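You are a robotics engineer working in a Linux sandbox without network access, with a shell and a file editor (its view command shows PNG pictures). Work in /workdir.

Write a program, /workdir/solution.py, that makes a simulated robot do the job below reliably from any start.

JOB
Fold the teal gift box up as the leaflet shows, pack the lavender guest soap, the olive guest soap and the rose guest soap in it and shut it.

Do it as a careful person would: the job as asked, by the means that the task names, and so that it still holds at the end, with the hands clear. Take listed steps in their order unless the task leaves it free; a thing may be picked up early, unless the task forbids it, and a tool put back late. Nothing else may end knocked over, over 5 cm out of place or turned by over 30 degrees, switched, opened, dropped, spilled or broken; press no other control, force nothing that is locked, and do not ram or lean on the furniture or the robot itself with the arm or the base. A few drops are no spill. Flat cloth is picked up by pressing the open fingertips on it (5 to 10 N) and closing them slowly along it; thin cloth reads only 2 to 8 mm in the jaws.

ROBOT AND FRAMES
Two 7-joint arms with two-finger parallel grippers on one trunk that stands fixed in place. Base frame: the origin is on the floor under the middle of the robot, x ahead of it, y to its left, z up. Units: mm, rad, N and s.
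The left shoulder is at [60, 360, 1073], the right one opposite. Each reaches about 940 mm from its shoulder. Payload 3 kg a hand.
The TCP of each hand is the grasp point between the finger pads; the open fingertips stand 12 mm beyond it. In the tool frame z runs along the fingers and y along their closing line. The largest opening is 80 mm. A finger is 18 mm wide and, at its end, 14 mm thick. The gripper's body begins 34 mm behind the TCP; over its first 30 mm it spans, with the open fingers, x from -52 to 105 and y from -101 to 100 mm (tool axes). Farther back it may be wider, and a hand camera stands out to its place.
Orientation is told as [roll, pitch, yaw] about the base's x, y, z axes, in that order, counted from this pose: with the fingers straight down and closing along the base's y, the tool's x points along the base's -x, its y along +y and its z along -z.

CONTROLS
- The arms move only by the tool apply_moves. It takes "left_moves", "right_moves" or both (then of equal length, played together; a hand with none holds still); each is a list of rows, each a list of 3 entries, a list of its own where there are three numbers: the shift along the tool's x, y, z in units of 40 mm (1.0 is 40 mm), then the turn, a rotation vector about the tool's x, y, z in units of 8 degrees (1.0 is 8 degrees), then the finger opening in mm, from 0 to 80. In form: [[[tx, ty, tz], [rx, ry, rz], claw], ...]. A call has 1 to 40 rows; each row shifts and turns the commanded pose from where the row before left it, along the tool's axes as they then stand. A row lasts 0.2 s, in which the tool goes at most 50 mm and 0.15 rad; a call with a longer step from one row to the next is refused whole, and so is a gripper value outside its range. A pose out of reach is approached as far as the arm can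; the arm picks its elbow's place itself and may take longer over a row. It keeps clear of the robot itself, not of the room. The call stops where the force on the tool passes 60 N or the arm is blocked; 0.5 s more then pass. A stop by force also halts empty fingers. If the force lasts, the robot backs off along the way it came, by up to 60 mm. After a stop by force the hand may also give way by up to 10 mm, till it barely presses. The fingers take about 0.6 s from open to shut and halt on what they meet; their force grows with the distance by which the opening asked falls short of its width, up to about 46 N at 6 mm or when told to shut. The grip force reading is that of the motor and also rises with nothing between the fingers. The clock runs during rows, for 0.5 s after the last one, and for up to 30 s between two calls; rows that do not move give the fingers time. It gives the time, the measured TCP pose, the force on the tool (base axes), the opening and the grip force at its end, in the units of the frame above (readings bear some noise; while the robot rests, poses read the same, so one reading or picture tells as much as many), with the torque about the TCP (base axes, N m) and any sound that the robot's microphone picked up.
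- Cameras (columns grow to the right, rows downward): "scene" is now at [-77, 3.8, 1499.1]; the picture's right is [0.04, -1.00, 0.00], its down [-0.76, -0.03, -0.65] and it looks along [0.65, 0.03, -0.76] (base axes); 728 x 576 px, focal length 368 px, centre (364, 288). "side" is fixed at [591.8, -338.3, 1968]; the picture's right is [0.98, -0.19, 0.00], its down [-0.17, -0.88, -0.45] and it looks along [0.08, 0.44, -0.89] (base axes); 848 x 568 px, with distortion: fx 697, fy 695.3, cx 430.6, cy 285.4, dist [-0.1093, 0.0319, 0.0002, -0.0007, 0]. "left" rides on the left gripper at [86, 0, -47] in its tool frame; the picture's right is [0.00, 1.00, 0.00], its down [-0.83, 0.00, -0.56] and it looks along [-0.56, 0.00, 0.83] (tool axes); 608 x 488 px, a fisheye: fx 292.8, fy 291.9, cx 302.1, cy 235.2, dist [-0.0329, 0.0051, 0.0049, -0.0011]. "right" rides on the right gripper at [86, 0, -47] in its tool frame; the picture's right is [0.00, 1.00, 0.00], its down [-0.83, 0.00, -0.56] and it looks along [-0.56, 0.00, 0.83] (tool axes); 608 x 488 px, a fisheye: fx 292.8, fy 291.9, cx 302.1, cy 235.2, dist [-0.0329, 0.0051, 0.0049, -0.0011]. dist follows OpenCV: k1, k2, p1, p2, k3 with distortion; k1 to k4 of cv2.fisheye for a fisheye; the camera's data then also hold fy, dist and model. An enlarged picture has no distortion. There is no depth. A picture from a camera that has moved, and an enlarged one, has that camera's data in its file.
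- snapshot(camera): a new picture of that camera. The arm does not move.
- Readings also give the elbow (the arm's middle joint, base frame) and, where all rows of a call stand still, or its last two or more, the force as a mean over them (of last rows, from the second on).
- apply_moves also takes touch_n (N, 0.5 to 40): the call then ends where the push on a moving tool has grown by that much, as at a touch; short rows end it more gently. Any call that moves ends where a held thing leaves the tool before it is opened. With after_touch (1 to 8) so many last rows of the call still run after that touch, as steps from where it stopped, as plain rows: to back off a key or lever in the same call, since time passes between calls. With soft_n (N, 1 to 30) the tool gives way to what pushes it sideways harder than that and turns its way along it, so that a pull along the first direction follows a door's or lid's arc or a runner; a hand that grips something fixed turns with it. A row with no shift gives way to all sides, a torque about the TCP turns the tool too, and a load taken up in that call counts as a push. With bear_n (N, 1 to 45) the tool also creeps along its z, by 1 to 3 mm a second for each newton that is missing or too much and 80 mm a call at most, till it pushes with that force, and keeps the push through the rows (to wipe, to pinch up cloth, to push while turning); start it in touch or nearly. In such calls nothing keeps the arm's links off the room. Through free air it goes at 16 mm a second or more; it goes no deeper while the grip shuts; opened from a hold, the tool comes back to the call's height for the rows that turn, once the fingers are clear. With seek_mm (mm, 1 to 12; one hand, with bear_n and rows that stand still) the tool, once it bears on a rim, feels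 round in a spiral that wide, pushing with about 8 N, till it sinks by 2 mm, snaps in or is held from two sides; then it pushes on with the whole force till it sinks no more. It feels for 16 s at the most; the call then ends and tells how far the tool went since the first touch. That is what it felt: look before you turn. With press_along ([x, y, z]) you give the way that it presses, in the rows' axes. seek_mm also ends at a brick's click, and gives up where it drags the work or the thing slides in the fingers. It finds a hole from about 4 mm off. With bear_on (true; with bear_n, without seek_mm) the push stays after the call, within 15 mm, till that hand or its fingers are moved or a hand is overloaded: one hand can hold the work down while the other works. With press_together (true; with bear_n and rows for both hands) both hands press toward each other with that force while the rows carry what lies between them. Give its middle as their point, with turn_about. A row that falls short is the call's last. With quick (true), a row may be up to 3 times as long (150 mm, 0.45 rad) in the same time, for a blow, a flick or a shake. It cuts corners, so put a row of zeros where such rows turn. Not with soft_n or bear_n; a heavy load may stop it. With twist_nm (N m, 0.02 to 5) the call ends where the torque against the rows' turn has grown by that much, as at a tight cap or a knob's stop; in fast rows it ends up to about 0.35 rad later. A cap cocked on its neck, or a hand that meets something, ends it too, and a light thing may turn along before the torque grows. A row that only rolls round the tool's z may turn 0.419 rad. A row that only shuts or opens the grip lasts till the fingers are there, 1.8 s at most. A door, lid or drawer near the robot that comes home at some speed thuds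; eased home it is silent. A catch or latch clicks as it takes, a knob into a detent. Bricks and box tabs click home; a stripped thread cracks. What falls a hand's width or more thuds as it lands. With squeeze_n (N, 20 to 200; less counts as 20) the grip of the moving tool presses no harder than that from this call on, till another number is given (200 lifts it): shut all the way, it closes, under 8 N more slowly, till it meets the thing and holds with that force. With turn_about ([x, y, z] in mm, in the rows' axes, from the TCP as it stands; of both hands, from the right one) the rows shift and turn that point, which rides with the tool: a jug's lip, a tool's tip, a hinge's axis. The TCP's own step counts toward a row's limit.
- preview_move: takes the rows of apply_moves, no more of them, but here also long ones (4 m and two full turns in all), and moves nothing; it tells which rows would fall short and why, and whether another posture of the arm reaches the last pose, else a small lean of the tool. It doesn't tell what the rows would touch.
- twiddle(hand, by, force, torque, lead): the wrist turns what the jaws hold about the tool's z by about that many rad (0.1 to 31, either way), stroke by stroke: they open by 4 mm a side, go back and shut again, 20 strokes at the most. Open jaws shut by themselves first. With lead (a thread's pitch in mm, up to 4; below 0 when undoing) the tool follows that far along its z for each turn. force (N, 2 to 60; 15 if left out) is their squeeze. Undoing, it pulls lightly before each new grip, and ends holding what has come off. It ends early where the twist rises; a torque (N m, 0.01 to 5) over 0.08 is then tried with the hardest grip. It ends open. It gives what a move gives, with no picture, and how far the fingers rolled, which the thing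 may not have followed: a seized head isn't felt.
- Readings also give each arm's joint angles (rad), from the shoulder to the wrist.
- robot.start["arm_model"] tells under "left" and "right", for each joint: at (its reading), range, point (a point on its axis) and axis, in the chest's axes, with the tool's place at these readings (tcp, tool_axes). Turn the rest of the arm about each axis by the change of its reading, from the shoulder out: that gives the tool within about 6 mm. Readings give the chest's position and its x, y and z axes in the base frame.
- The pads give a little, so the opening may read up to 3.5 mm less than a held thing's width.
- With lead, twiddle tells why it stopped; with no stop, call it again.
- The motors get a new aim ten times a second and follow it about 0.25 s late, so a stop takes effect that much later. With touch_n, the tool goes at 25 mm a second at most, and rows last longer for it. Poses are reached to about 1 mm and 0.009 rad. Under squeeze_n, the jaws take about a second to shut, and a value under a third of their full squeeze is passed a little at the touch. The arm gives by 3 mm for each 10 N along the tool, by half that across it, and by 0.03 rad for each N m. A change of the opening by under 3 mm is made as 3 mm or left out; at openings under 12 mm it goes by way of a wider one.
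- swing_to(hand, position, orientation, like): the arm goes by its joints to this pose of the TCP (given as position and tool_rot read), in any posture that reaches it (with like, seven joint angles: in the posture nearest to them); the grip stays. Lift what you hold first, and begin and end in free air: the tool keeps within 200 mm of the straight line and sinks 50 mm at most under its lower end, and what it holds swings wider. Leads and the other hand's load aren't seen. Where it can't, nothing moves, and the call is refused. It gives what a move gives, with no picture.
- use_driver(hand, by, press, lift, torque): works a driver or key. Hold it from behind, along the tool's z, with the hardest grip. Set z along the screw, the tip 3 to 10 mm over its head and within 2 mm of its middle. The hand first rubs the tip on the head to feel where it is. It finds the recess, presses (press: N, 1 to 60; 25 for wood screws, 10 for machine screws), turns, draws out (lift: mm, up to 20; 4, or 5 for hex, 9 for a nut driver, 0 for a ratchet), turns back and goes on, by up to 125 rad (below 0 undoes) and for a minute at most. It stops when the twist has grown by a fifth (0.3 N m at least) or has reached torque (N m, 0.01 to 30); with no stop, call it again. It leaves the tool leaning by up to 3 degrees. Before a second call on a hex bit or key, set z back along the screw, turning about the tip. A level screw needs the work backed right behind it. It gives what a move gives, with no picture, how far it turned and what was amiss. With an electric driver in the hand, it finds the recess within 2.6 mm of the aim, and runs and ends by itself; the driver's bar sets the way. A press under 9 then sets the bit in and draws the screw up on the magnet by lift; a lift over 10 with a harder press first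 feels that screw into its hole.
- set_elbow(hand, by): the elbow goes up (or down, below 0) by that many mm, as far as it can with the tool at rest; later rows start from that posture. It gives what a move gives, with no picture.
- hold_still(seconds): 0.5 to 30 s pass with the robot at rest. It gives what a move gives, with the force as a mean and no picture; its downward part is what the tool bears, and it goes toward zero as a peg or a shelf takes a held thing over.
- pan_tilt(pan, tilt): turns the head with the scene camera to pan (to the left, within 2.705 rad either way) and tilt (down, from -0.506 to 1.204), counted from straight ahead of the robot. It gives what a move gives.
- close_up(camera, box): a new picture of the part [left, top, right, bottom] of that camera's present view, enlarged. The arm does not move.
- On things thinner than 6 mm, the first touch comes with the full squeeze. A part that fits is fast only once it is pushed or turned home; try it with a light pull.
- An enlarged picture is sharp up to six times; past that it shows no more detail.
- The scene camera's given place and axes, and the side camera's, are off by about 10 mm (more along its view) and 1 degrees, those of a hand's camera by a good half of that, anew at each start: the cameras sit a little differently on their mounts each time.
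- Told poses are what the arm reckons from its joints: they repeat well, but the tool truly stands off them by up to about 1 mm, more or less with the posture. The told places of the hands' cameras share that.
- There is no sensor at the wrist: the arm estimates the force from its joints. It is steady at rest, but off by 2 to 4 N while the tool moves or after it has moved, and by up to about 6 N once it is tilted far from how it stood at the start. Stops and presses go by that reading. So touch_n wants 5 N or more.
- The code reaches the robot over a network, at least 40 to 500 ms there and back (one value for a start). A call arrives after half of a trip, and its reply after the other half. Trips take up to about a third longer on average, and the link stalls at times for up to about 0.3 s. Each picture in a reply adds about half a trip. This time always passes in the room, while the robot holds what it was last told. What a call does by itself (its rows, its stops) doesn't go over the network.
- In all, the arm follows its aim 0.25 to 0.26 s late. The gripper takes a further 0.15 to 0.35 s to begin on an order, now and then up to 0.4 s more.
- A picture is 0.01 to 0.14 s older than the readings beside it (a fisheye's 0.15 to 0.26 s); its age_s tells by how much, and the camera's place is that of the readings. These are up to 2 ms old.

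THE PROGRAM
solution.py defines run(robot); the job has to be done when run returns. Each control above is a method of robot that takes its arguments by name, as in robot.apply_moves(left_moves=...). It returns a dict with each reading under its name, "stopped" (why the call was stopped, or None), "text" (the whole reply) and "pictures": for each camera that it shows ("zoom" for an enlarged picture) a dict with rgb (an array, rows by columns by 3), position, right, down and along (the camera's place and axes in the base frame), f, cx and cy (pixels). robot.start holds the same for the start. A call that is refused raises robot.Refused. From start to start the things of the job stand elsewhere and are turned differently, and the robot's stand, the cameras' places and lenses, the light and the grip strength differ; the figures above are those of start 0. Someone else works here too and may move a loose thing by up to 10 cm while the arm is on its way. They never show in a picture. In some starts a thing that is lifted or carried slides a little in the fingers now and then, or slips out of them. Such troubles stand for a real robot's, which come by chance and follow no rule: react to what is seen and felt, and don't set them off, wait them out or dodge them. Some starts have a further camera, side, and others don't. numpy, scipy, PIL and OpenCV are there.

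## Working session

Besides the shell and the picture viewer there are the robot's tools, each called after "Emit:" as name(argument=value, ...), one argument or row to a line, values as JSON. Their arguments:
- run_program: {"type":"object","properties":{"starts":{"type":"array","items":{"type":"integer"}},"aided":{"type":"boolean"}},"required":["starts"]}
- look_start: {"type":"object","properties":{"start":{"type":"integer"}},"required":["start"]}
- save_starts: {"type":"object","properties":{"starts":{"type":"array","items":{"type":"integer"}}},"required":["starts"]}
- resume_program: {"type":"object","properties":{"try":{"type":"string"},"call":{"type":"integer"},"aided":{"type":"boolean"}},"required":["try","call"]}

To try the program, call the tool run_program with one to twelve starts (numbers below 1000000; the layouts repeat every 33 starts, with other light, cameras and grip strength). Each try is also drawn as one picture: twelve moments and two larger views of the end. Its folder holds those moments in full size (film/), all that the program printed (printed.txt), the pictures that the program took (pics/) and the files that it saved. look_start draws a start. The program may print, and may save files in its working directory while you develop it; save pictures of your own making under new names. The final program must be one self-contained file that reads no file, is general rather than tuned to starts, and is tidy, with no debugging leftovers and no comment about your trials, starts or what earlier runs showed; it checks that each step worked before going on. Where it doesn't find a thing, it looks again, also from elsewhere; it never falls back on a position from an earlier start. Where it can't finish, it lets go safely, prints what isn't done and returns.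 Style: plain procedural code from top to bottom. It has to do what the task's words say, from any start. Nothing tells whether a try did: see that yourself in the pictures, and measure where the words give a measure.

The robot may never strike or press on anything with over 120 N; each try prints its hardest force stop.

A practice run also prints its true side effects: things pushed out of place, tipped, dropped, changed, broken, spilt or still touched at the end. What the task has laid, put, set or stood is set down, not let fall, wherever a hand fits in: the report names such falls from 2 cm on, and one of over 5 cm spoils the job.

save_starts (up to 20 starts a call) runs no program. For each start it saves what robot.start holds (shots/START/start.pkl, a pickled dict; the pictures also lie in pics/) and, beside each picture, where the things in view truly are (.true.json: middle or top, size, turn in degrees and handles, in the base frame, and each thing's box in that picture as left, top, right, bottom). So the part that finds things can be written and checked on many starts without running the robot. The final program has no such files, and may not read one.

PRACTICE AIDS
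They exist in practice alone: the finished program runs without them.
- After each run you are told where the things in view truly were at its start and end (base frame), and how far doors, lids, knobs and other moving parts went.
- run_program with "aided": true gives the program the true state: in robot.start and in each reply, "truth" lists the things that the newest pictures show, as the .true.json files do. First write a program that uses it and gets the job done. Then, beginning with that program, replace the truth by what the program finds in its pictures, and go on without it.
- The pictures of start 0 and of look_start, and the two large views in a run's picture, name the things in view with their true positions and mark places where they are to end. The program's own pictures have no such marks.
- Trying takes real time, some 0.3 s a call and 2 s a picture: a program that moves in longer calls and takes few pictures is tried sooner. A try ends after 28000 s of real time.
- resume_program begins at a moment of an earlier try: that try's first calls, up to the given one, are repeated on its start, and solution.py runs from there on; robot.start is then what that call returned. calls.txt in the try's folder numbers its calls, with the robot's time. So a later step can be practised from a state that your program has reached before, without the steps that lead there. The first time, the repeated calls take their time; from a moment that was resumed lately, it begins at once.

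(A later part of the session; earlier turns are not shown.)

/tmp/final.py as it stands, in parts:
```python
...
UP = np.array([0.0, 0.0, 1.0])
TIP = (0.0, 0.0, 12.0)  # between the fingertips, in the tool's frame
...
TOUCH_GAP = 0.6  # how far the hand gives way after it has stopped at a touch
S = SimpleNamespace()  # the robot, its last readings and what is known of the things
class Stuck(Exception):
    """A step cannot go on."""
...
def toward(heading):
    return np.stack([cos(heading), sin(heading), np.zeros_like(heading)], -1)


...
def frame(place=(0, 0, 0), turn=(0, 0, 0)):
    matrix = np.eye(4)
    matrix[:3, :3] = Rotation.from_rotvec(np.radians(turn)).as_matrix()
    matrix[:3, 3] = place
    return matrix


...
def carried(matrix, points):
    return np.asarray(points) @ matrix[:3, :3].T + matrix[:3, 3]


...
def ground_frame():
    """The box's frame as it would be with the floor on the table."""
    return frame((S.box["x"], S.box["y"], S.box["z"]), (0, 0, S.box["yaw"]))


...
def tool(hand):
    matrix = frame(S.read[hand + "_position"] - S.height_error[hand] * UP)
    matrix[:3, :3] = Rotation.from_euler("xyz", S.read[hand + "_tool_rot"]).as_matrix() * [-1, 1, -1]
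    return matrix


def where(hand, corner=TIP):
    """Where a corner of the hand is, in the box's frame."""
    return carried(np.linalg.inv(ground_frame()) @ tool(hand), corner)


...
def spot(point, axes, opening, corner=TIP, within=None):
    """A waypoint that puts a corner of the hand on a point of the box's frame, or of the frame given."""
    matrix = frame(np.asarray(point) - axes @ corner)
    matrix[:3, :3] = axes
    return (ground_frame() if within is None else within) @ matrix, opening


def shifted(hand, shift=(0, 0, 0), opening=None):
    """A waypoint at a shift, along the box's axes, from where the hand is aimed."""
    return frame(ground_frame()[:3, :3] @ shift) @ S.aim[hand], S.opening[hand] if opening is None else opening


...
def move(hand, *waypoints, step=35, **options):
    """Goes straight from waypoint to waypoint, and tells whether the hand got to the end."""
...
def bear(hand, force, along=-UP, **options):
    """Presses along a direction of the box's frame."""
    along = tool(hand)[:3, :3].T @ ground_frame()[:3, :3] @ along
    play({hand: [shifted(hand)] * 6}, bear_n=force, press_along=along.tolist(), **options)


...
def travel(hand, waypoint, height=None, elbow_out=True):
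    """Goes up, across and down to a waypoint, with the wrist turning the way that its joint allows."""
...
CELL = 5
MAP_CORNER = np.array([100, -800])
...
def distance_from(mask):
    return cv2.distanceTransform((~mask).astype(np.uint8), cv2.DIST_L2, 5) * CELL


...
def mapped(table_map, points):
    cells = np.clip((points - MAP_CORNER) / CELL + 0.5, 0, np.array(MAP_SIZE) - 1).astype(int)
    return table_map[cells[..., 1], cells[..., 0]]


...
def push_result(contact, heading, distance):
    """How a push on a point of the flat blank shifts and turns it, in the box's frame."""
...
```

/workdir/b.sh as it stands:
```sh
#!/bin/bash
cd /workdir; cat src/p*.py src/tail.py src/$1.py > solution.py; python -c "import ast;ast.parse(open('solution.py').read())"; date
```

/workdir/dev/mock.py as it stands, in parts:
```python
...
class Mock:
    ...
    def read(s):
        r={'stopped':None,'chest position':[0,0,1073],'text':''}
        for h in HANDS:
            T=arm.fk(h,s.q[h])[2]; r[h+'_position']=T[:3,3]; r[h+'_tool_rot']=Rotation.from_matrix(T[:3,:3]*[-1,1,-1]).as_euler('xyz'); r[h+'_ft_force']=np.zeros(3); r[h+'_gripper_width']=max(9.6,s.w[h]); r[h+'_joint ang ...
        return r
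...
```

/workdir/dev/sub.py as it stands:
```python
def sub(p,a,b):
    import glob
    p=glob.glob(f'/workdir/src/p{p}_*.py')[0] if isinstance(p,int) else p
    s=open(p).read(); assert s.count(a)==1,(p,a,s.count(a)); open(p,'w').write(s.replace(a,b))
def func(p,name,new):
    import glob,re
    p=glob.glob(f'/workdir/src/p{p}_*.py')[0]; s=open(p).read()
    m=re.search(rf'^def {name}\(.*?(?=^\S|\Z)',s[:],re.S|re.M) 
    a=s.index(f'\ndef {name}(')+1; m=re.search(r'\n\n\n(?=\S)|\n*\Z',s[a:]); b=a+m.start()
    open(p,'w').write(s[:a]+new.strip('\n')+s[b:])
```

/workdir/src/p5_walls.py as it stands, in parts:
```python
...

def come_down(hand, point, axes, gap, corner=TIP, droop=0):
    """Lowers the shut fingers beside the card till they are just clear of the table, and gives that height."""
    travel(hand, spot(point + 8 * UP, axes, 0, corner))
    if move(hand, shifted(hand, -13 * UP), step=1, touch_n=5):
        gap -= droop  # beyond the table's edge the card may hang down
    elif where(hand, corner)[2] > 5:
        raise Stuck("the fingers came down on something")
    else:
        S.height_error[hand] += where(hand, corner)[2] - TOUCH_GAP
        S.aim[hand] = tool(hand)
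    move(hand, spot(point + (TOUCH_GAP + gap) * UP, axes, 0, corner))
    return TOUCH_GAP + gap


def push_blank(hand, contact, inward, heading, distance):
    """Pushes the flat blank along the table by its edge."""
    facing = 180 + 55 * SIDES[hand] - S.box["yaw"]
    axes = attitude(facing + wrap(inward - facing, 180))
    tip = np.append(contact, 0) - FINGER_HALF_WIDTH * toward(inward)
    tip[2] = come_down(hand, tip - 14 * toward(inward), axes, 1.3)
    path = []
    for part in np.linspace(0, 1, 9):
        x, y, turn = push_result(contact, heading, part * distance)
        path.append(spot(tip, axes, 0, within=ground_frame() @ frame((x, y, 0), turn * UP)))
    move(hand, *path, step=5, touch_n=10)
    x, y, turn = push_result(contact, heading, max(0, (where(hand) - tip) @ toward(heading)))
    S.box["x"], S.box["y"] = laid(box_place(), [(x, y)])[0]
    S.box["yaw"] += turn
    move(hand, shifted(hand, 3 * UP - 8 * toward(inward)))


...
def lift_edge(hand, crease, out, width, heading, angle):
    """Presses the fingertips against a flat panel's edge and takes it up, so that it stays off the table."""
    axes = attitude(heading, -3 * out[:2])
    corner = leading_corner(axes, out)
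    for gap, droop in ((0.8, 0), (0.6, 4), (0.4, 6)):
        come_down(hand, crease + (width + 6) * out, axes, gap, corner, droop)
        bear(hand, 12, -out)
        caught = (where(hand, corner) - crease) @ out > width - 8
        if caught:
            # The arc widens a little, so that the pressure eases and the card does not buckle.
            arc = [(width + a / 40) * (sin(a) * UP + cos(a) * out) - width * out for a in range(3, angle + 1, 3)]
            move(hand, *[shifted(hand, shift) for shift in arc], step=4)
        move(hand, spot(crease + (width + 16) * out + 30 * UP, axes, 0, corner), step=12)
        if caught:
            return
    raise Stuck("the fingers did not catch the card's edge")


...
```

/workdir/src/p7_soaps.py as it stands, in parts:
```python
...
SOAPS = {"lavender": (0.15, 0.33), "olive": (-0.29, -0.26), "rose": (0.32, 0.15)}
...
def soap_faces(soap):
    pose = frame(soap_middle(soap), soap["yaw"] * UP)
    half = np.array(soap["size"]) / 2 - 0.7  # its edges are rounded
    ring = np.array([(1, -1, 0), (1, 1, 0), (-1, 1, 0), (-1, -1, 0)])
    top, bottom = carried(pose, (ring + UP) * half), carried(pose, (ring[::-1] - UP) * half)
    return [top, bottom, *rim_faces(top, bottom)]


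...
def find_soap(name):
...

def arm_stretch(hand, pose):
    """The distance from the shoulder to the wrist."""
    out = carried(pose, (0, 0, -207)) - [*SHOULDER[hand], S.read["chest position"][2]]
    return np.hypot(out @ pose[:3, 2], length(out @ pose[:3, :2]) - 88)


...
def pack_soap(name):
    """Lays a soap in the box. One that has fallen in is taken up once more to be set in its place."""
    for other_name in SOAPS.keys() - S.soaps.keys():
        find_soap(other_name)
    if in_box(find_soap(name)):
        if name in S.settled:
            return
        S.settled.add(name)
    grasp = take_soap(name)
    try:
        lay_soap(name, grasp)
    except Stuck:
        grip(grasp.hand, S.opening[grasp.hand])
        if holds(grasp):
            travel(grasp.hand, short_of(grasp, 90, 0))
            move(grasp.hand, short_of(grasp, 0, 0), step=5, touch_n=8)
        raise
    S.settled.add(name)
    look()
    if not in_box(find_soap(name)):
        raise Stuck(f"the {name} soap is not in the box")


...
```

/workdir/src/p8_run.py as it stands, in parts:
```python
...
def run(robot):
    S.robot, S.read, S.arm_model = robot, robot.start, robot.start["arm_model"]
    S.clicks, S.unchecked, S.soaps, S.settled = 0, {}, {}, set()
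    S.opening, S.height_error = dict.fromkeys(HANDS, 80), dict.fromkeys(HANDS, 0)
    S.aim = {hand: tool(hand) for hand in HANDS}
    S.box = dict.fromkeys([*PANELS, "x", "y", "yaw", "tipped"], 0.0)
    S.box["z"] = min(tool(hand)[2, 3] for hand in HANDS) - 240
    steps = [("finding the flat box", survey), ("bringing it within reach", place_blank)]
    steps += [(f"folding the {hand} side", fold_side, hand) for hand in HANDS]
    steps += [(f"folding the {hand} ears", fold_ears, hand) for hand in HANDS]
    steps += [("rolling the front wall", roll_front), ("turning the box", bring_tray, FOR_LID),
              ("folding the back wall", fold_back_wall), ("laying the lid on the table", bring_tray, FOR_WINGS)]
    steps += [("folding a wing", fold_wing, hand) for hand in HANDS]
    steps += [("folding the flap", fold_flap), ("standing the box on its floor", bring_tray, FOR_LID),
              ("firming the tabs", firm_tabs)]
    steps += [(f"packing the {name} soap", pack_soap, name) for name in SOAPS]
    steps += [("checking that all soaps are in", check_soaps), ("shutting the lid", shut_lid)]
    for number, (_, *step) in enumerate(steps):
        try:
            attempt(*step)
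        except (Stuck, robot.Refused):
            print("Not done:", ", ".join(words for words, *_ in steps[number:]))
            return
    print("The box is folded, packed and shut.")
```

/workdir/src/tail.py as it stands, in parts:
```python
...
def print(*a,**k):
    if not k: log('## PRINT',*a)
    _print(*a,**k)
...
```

View /workdir/pics/a.png

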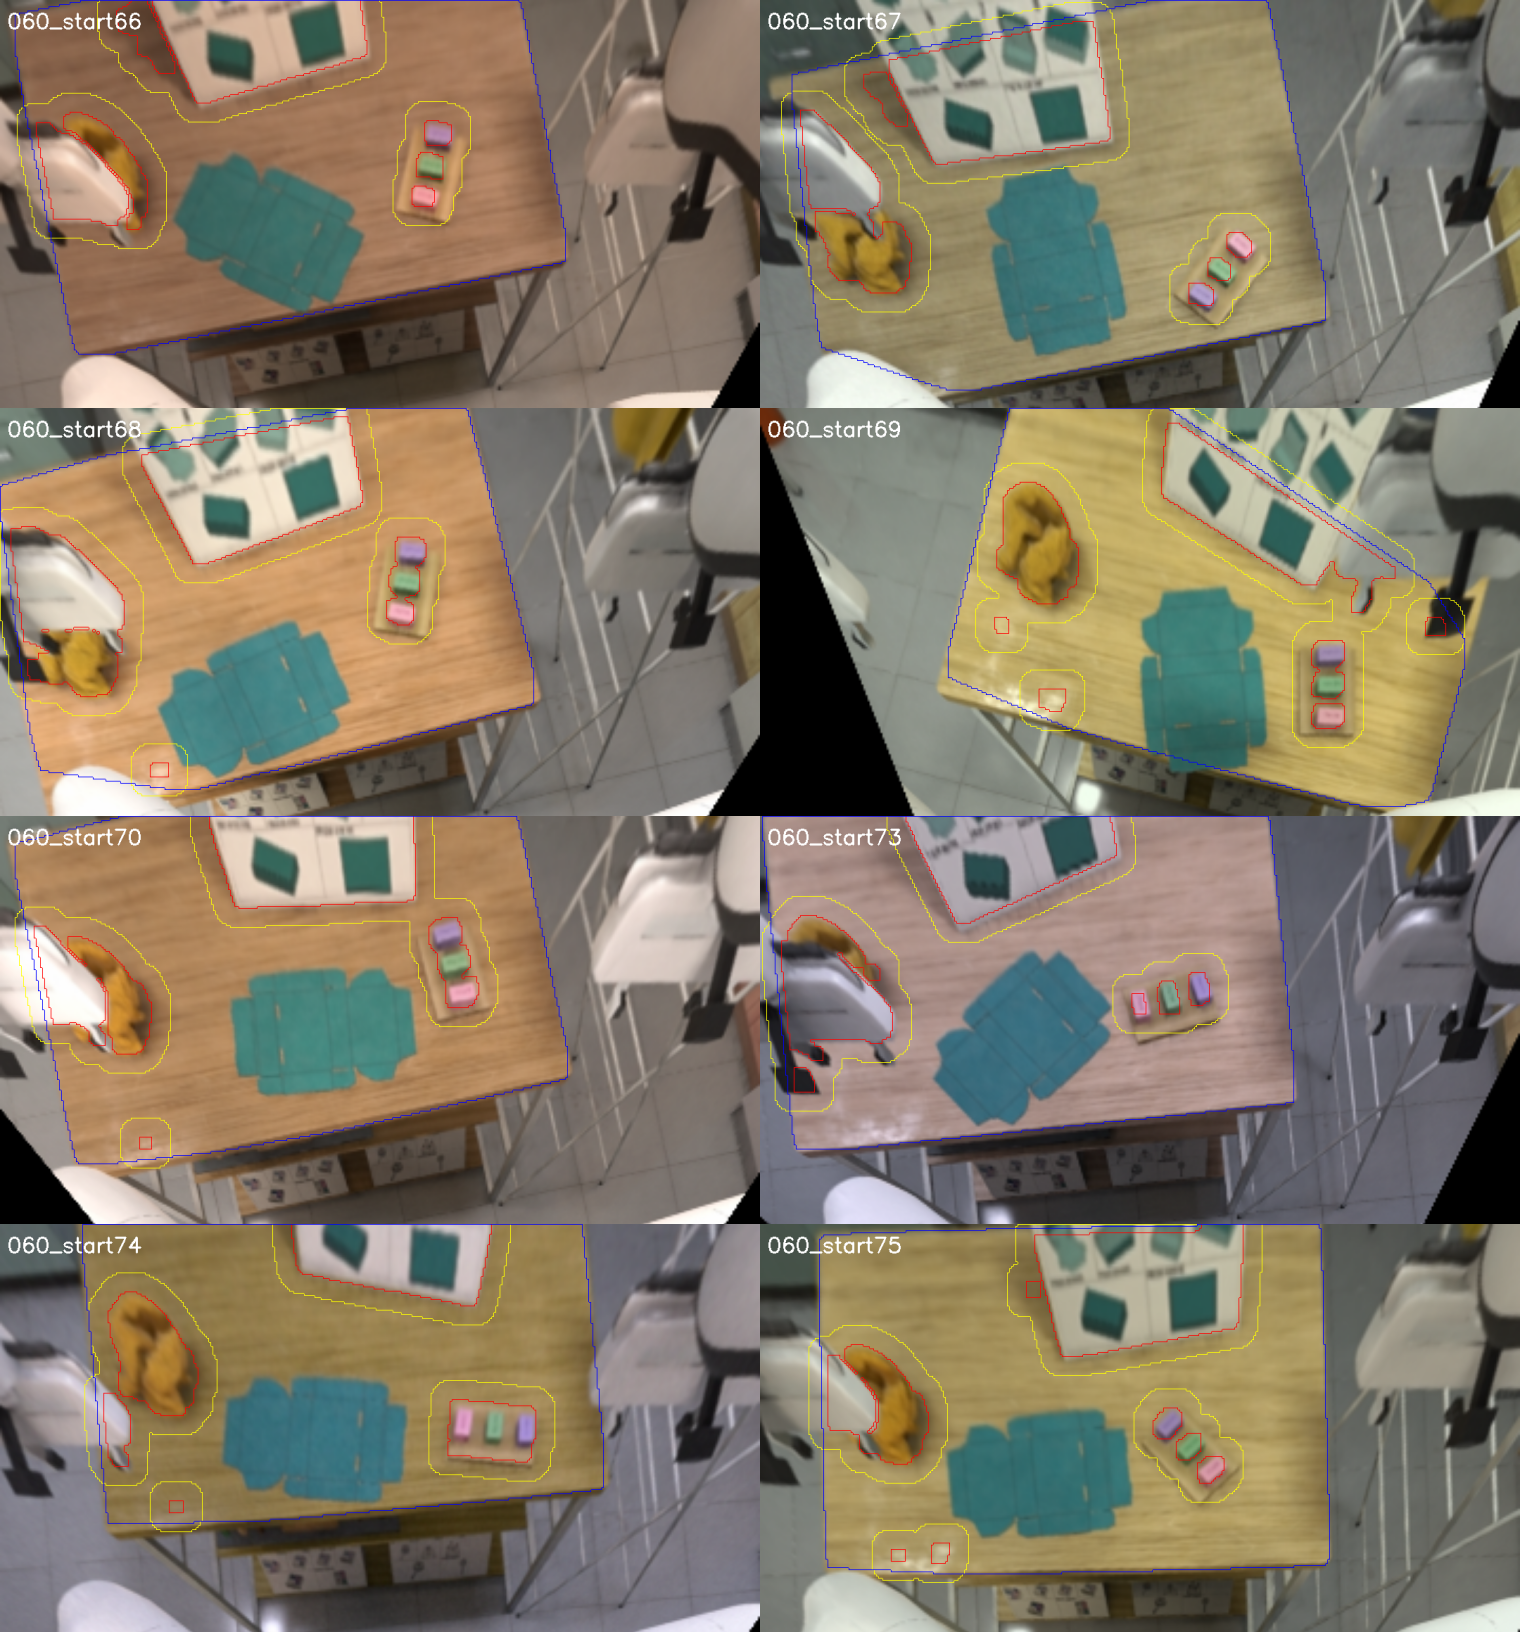

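```bash
cd /workdir && python - <<'EOF'
exec(open('dev/sub.py').read())
sub(7,'''def arm_stretch(''','''def map_soaps():
    """Adds the soaps to the map of the table, in which their colours may not stand out."""
    taken = np.zeros(S.room.shape, np.uint8)
    for name in SOAPS:
        find_soap(name)
        outline = (soap_faces(S.soaps[name])[0][:, :2] - MAP_CORNER) / CELL
        cv2.fillConvexPoly(taken, np.round(outline).astype(np.int32), 1)
    S.room = np.minimum(S.room, distance_from(taken > 0) + 2 * CELL)


def arm_stretch(''')
sub(7,'''    for other_name in SOAPS.keys() - S.soaps.keys():
''','''    for other_name in sorted(SOAPS.keys() - S.settled - {name}):
''')
sub(8,'''    steps = [("finding the flat box", survey), ("bringing it within reach", place_blank)]
''','''    steps = [("finding the flat box", survey), ("finding the soaps", map_soaps),
             ("bringing the box within reach", place_blank)]
''')
func(5,'come_down','''
def sag(point):
    """How far the card may hang down at a point of the box's frame, by how far that lies beyond the table."""
    overhang = -mapped(S.inside, carried(ground_frame(), point)[:2])
    return np.interp(overhang, [20, 80], [0, 6])


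def come_down(hand, point, axes, gap, corner=TIP, least_sag=0):
    """Lowers the shut fingers beside the card to just clear of the table, and tells whether they felt it."""
    travel(hand, spot(point + 8 * UP, axes, 0, corner))
    on_table = not move(hand, shifted(hand, -13 * UP), step=1, touch_n=5)
    if not on_table:
        gap -= max(least_sag, sag(point))
    elif where(hand, corner)[2] > 5:
        raise Stuck("the fingers came down on something")
    else:
        S.height_error[hand] += where(hand, corner)[2] - TOUCH_GAP
        S.aim[hand] = tool(hand)
    move(hand, spot(point + (TOUCH_GAP + gap) * UP, axes, 0, corner))
    return on_table
''')
sub(5,'''    tip[2] = come_down(hand, tip - 14 * toward(inward), axes, 1.3)
    path = []
    for part in np.linspace(0, 1, 9):
        x, y, turn = push_result(contact, heading, part * distance)
        path.append(spot(tip, axes, 0, within=ground_frame() @ frame((x, y, 0), turn * UP)))
''','''    gap, path = 1.3, []
    on_table = come_down(hand, tip - 14 * toward(inward), axes, gap)
    for part in np.linspace(0, 1, 9):
        x, y, turn = push_result(contact, heading, part * distance)
        pushed = frame((x, y, 0), turn * UP)
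        height = TOUCH_GAP + gap - (0 if on_table else sag(carried(pushed, (*contact, 0))))
        path.append(spot(tip + height * UP, axes, 0, within=ground_frame() @ pushed))
''')
sub(5,'''    for gap, droop in ((0.8, 0), (0.6, 4), (0.4, 6)):
        come_down(hand, crease + (width + 6) * out, axes, gap, corner, droop)
        bear(hand, 12, -out)
        caught = (where(hand, corner) - crease) @ out > width - 8
''','''    for gap, least_sag in ((0.8, 0), (0.6, 4), (0.4, 6)):
        come_down(hand, crease + (width + 6) * out, axes, gap, corner, least_sag)
        bear(hand, 12, -out)
        resistance = S.read[hand + "_ft_force"] @ ground_frame()[:3, :3] @ out
        caught = resistance > 6 and (where(hand, corner) - crease) @ out > width - 8
''')
EOF
cat runs/05[5-9]*/log.txt runs/060*/log.txt | grep 'lift_edge/bear' | python -c "
import sys,re,numpy as np,collections
C=collections.defaultdict(list)
for l in sys.stdin:
    k=re.search(r'(fold_side|roll_front|fold_wing|fold_flap|d_side|d_wing|d_flap)',l)[1]
    p,f=[np.array(x.split(),float) for x in re.findall(r'\[([^\]]*)\]',l)[:2]]
    ax=1 if 'roll' in k or 'flap' in k else 0
    C[k].append((int(f[ax]*np.sign(p[ax])),round(abs(p[ax]))))
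for k in C: print(k,sorted(C[k]))
"
```

```text
fold_side [(10, 155), (10, 157), (11, 155), (11, 156), (11, 156), (11, 156), (11, 156), (11, 156), (11, 157), (11, 157), (11, 157), (11, 157), (11, 157), (11, 157), (11, 157), (11, 158), (11, 158), (11, 158), (11, 158), (11, 158), (11, 158), (12, 154), (12, 155), (12, 156), (12, 156), (12, 156), (12, 156), (12, 156), (12, 156), (12, 156), (12, 157), (12, 157), (12, 157), (12, 157), (12, 157), (12, 157), (12, 157), (12, 157), (12, 157), (12, 157), (12, 157), (12, 158), (12, 158), (12, 158), (12, 158), (12, 158), (12, 158), (12, 158), (12, 159), (12, 159), (13, 157), (13, 157), (13, 157), (13, 158), (13, 158)]
roll_front [(0, 162), (0, 167), (3, 172), (7, 173), (10, 172), (10, 172), (10, 173), (10, 174), (10, 175), (10, 175), (10, 176), (10, 176), (10, 176), (10, 176), (10, 178), (11, 172), (11, 173), (11, 175), (11, 175), (11, 175), (11, 175), (11, 176), (12, 174), (12, 174), (12, 176), (12, 177), (12, 177), (12, 177), (12, 178), (12, 178), (12, 179), (13, 177)]
fold_wing [(10, 143), (11, 143), (11, 144), (11, 144), (11, 145), (11, 145), (11, 145), (11, 146), (11, 146), (11, 146), (11, 146), (12, 143), (12, 143), (12, 143), (12, 143), (12, 144), (12, 144), (12, 144), (12, 144), (12, 144), (12, 144), (12, 144), (12, 144), (12, 144), (12, 144), (12, 144), (12, 144), (12, 144), (12, 144), (12, 145), (12, 145), (12, 145), (12, 145), (12, 145), (12, 145), (12, 145), (12, 145), (12, 145), (12, 145), (12, 145), (13, 144), (13, 144), (13, 144), (13, 144), (13, 144), (13, 145), (13, 145), (13, 145), (13, 145), (13, 145), (13, 146), (14, 142)]
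fold_flap [(10, 273), (10, 274), (10, 274), (10, 274), (11, 272), (11, 273), (11, 274), (11, 274), (11, 274), (11, 274), (11, 274), (11, 277), (11, 277), (12, 271), (12, 273), (12, 274), (12, 274), (12, 274), (12, 274), (12, 275), (12, 275), (12, 275), (12, 275), (12, 275), (12, 276), (12, 276)]
```

```bash
cd /workdir && ./b.sh m1 && cp -r src src_bak_061
```

```text
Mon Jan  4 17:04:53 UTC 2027
```

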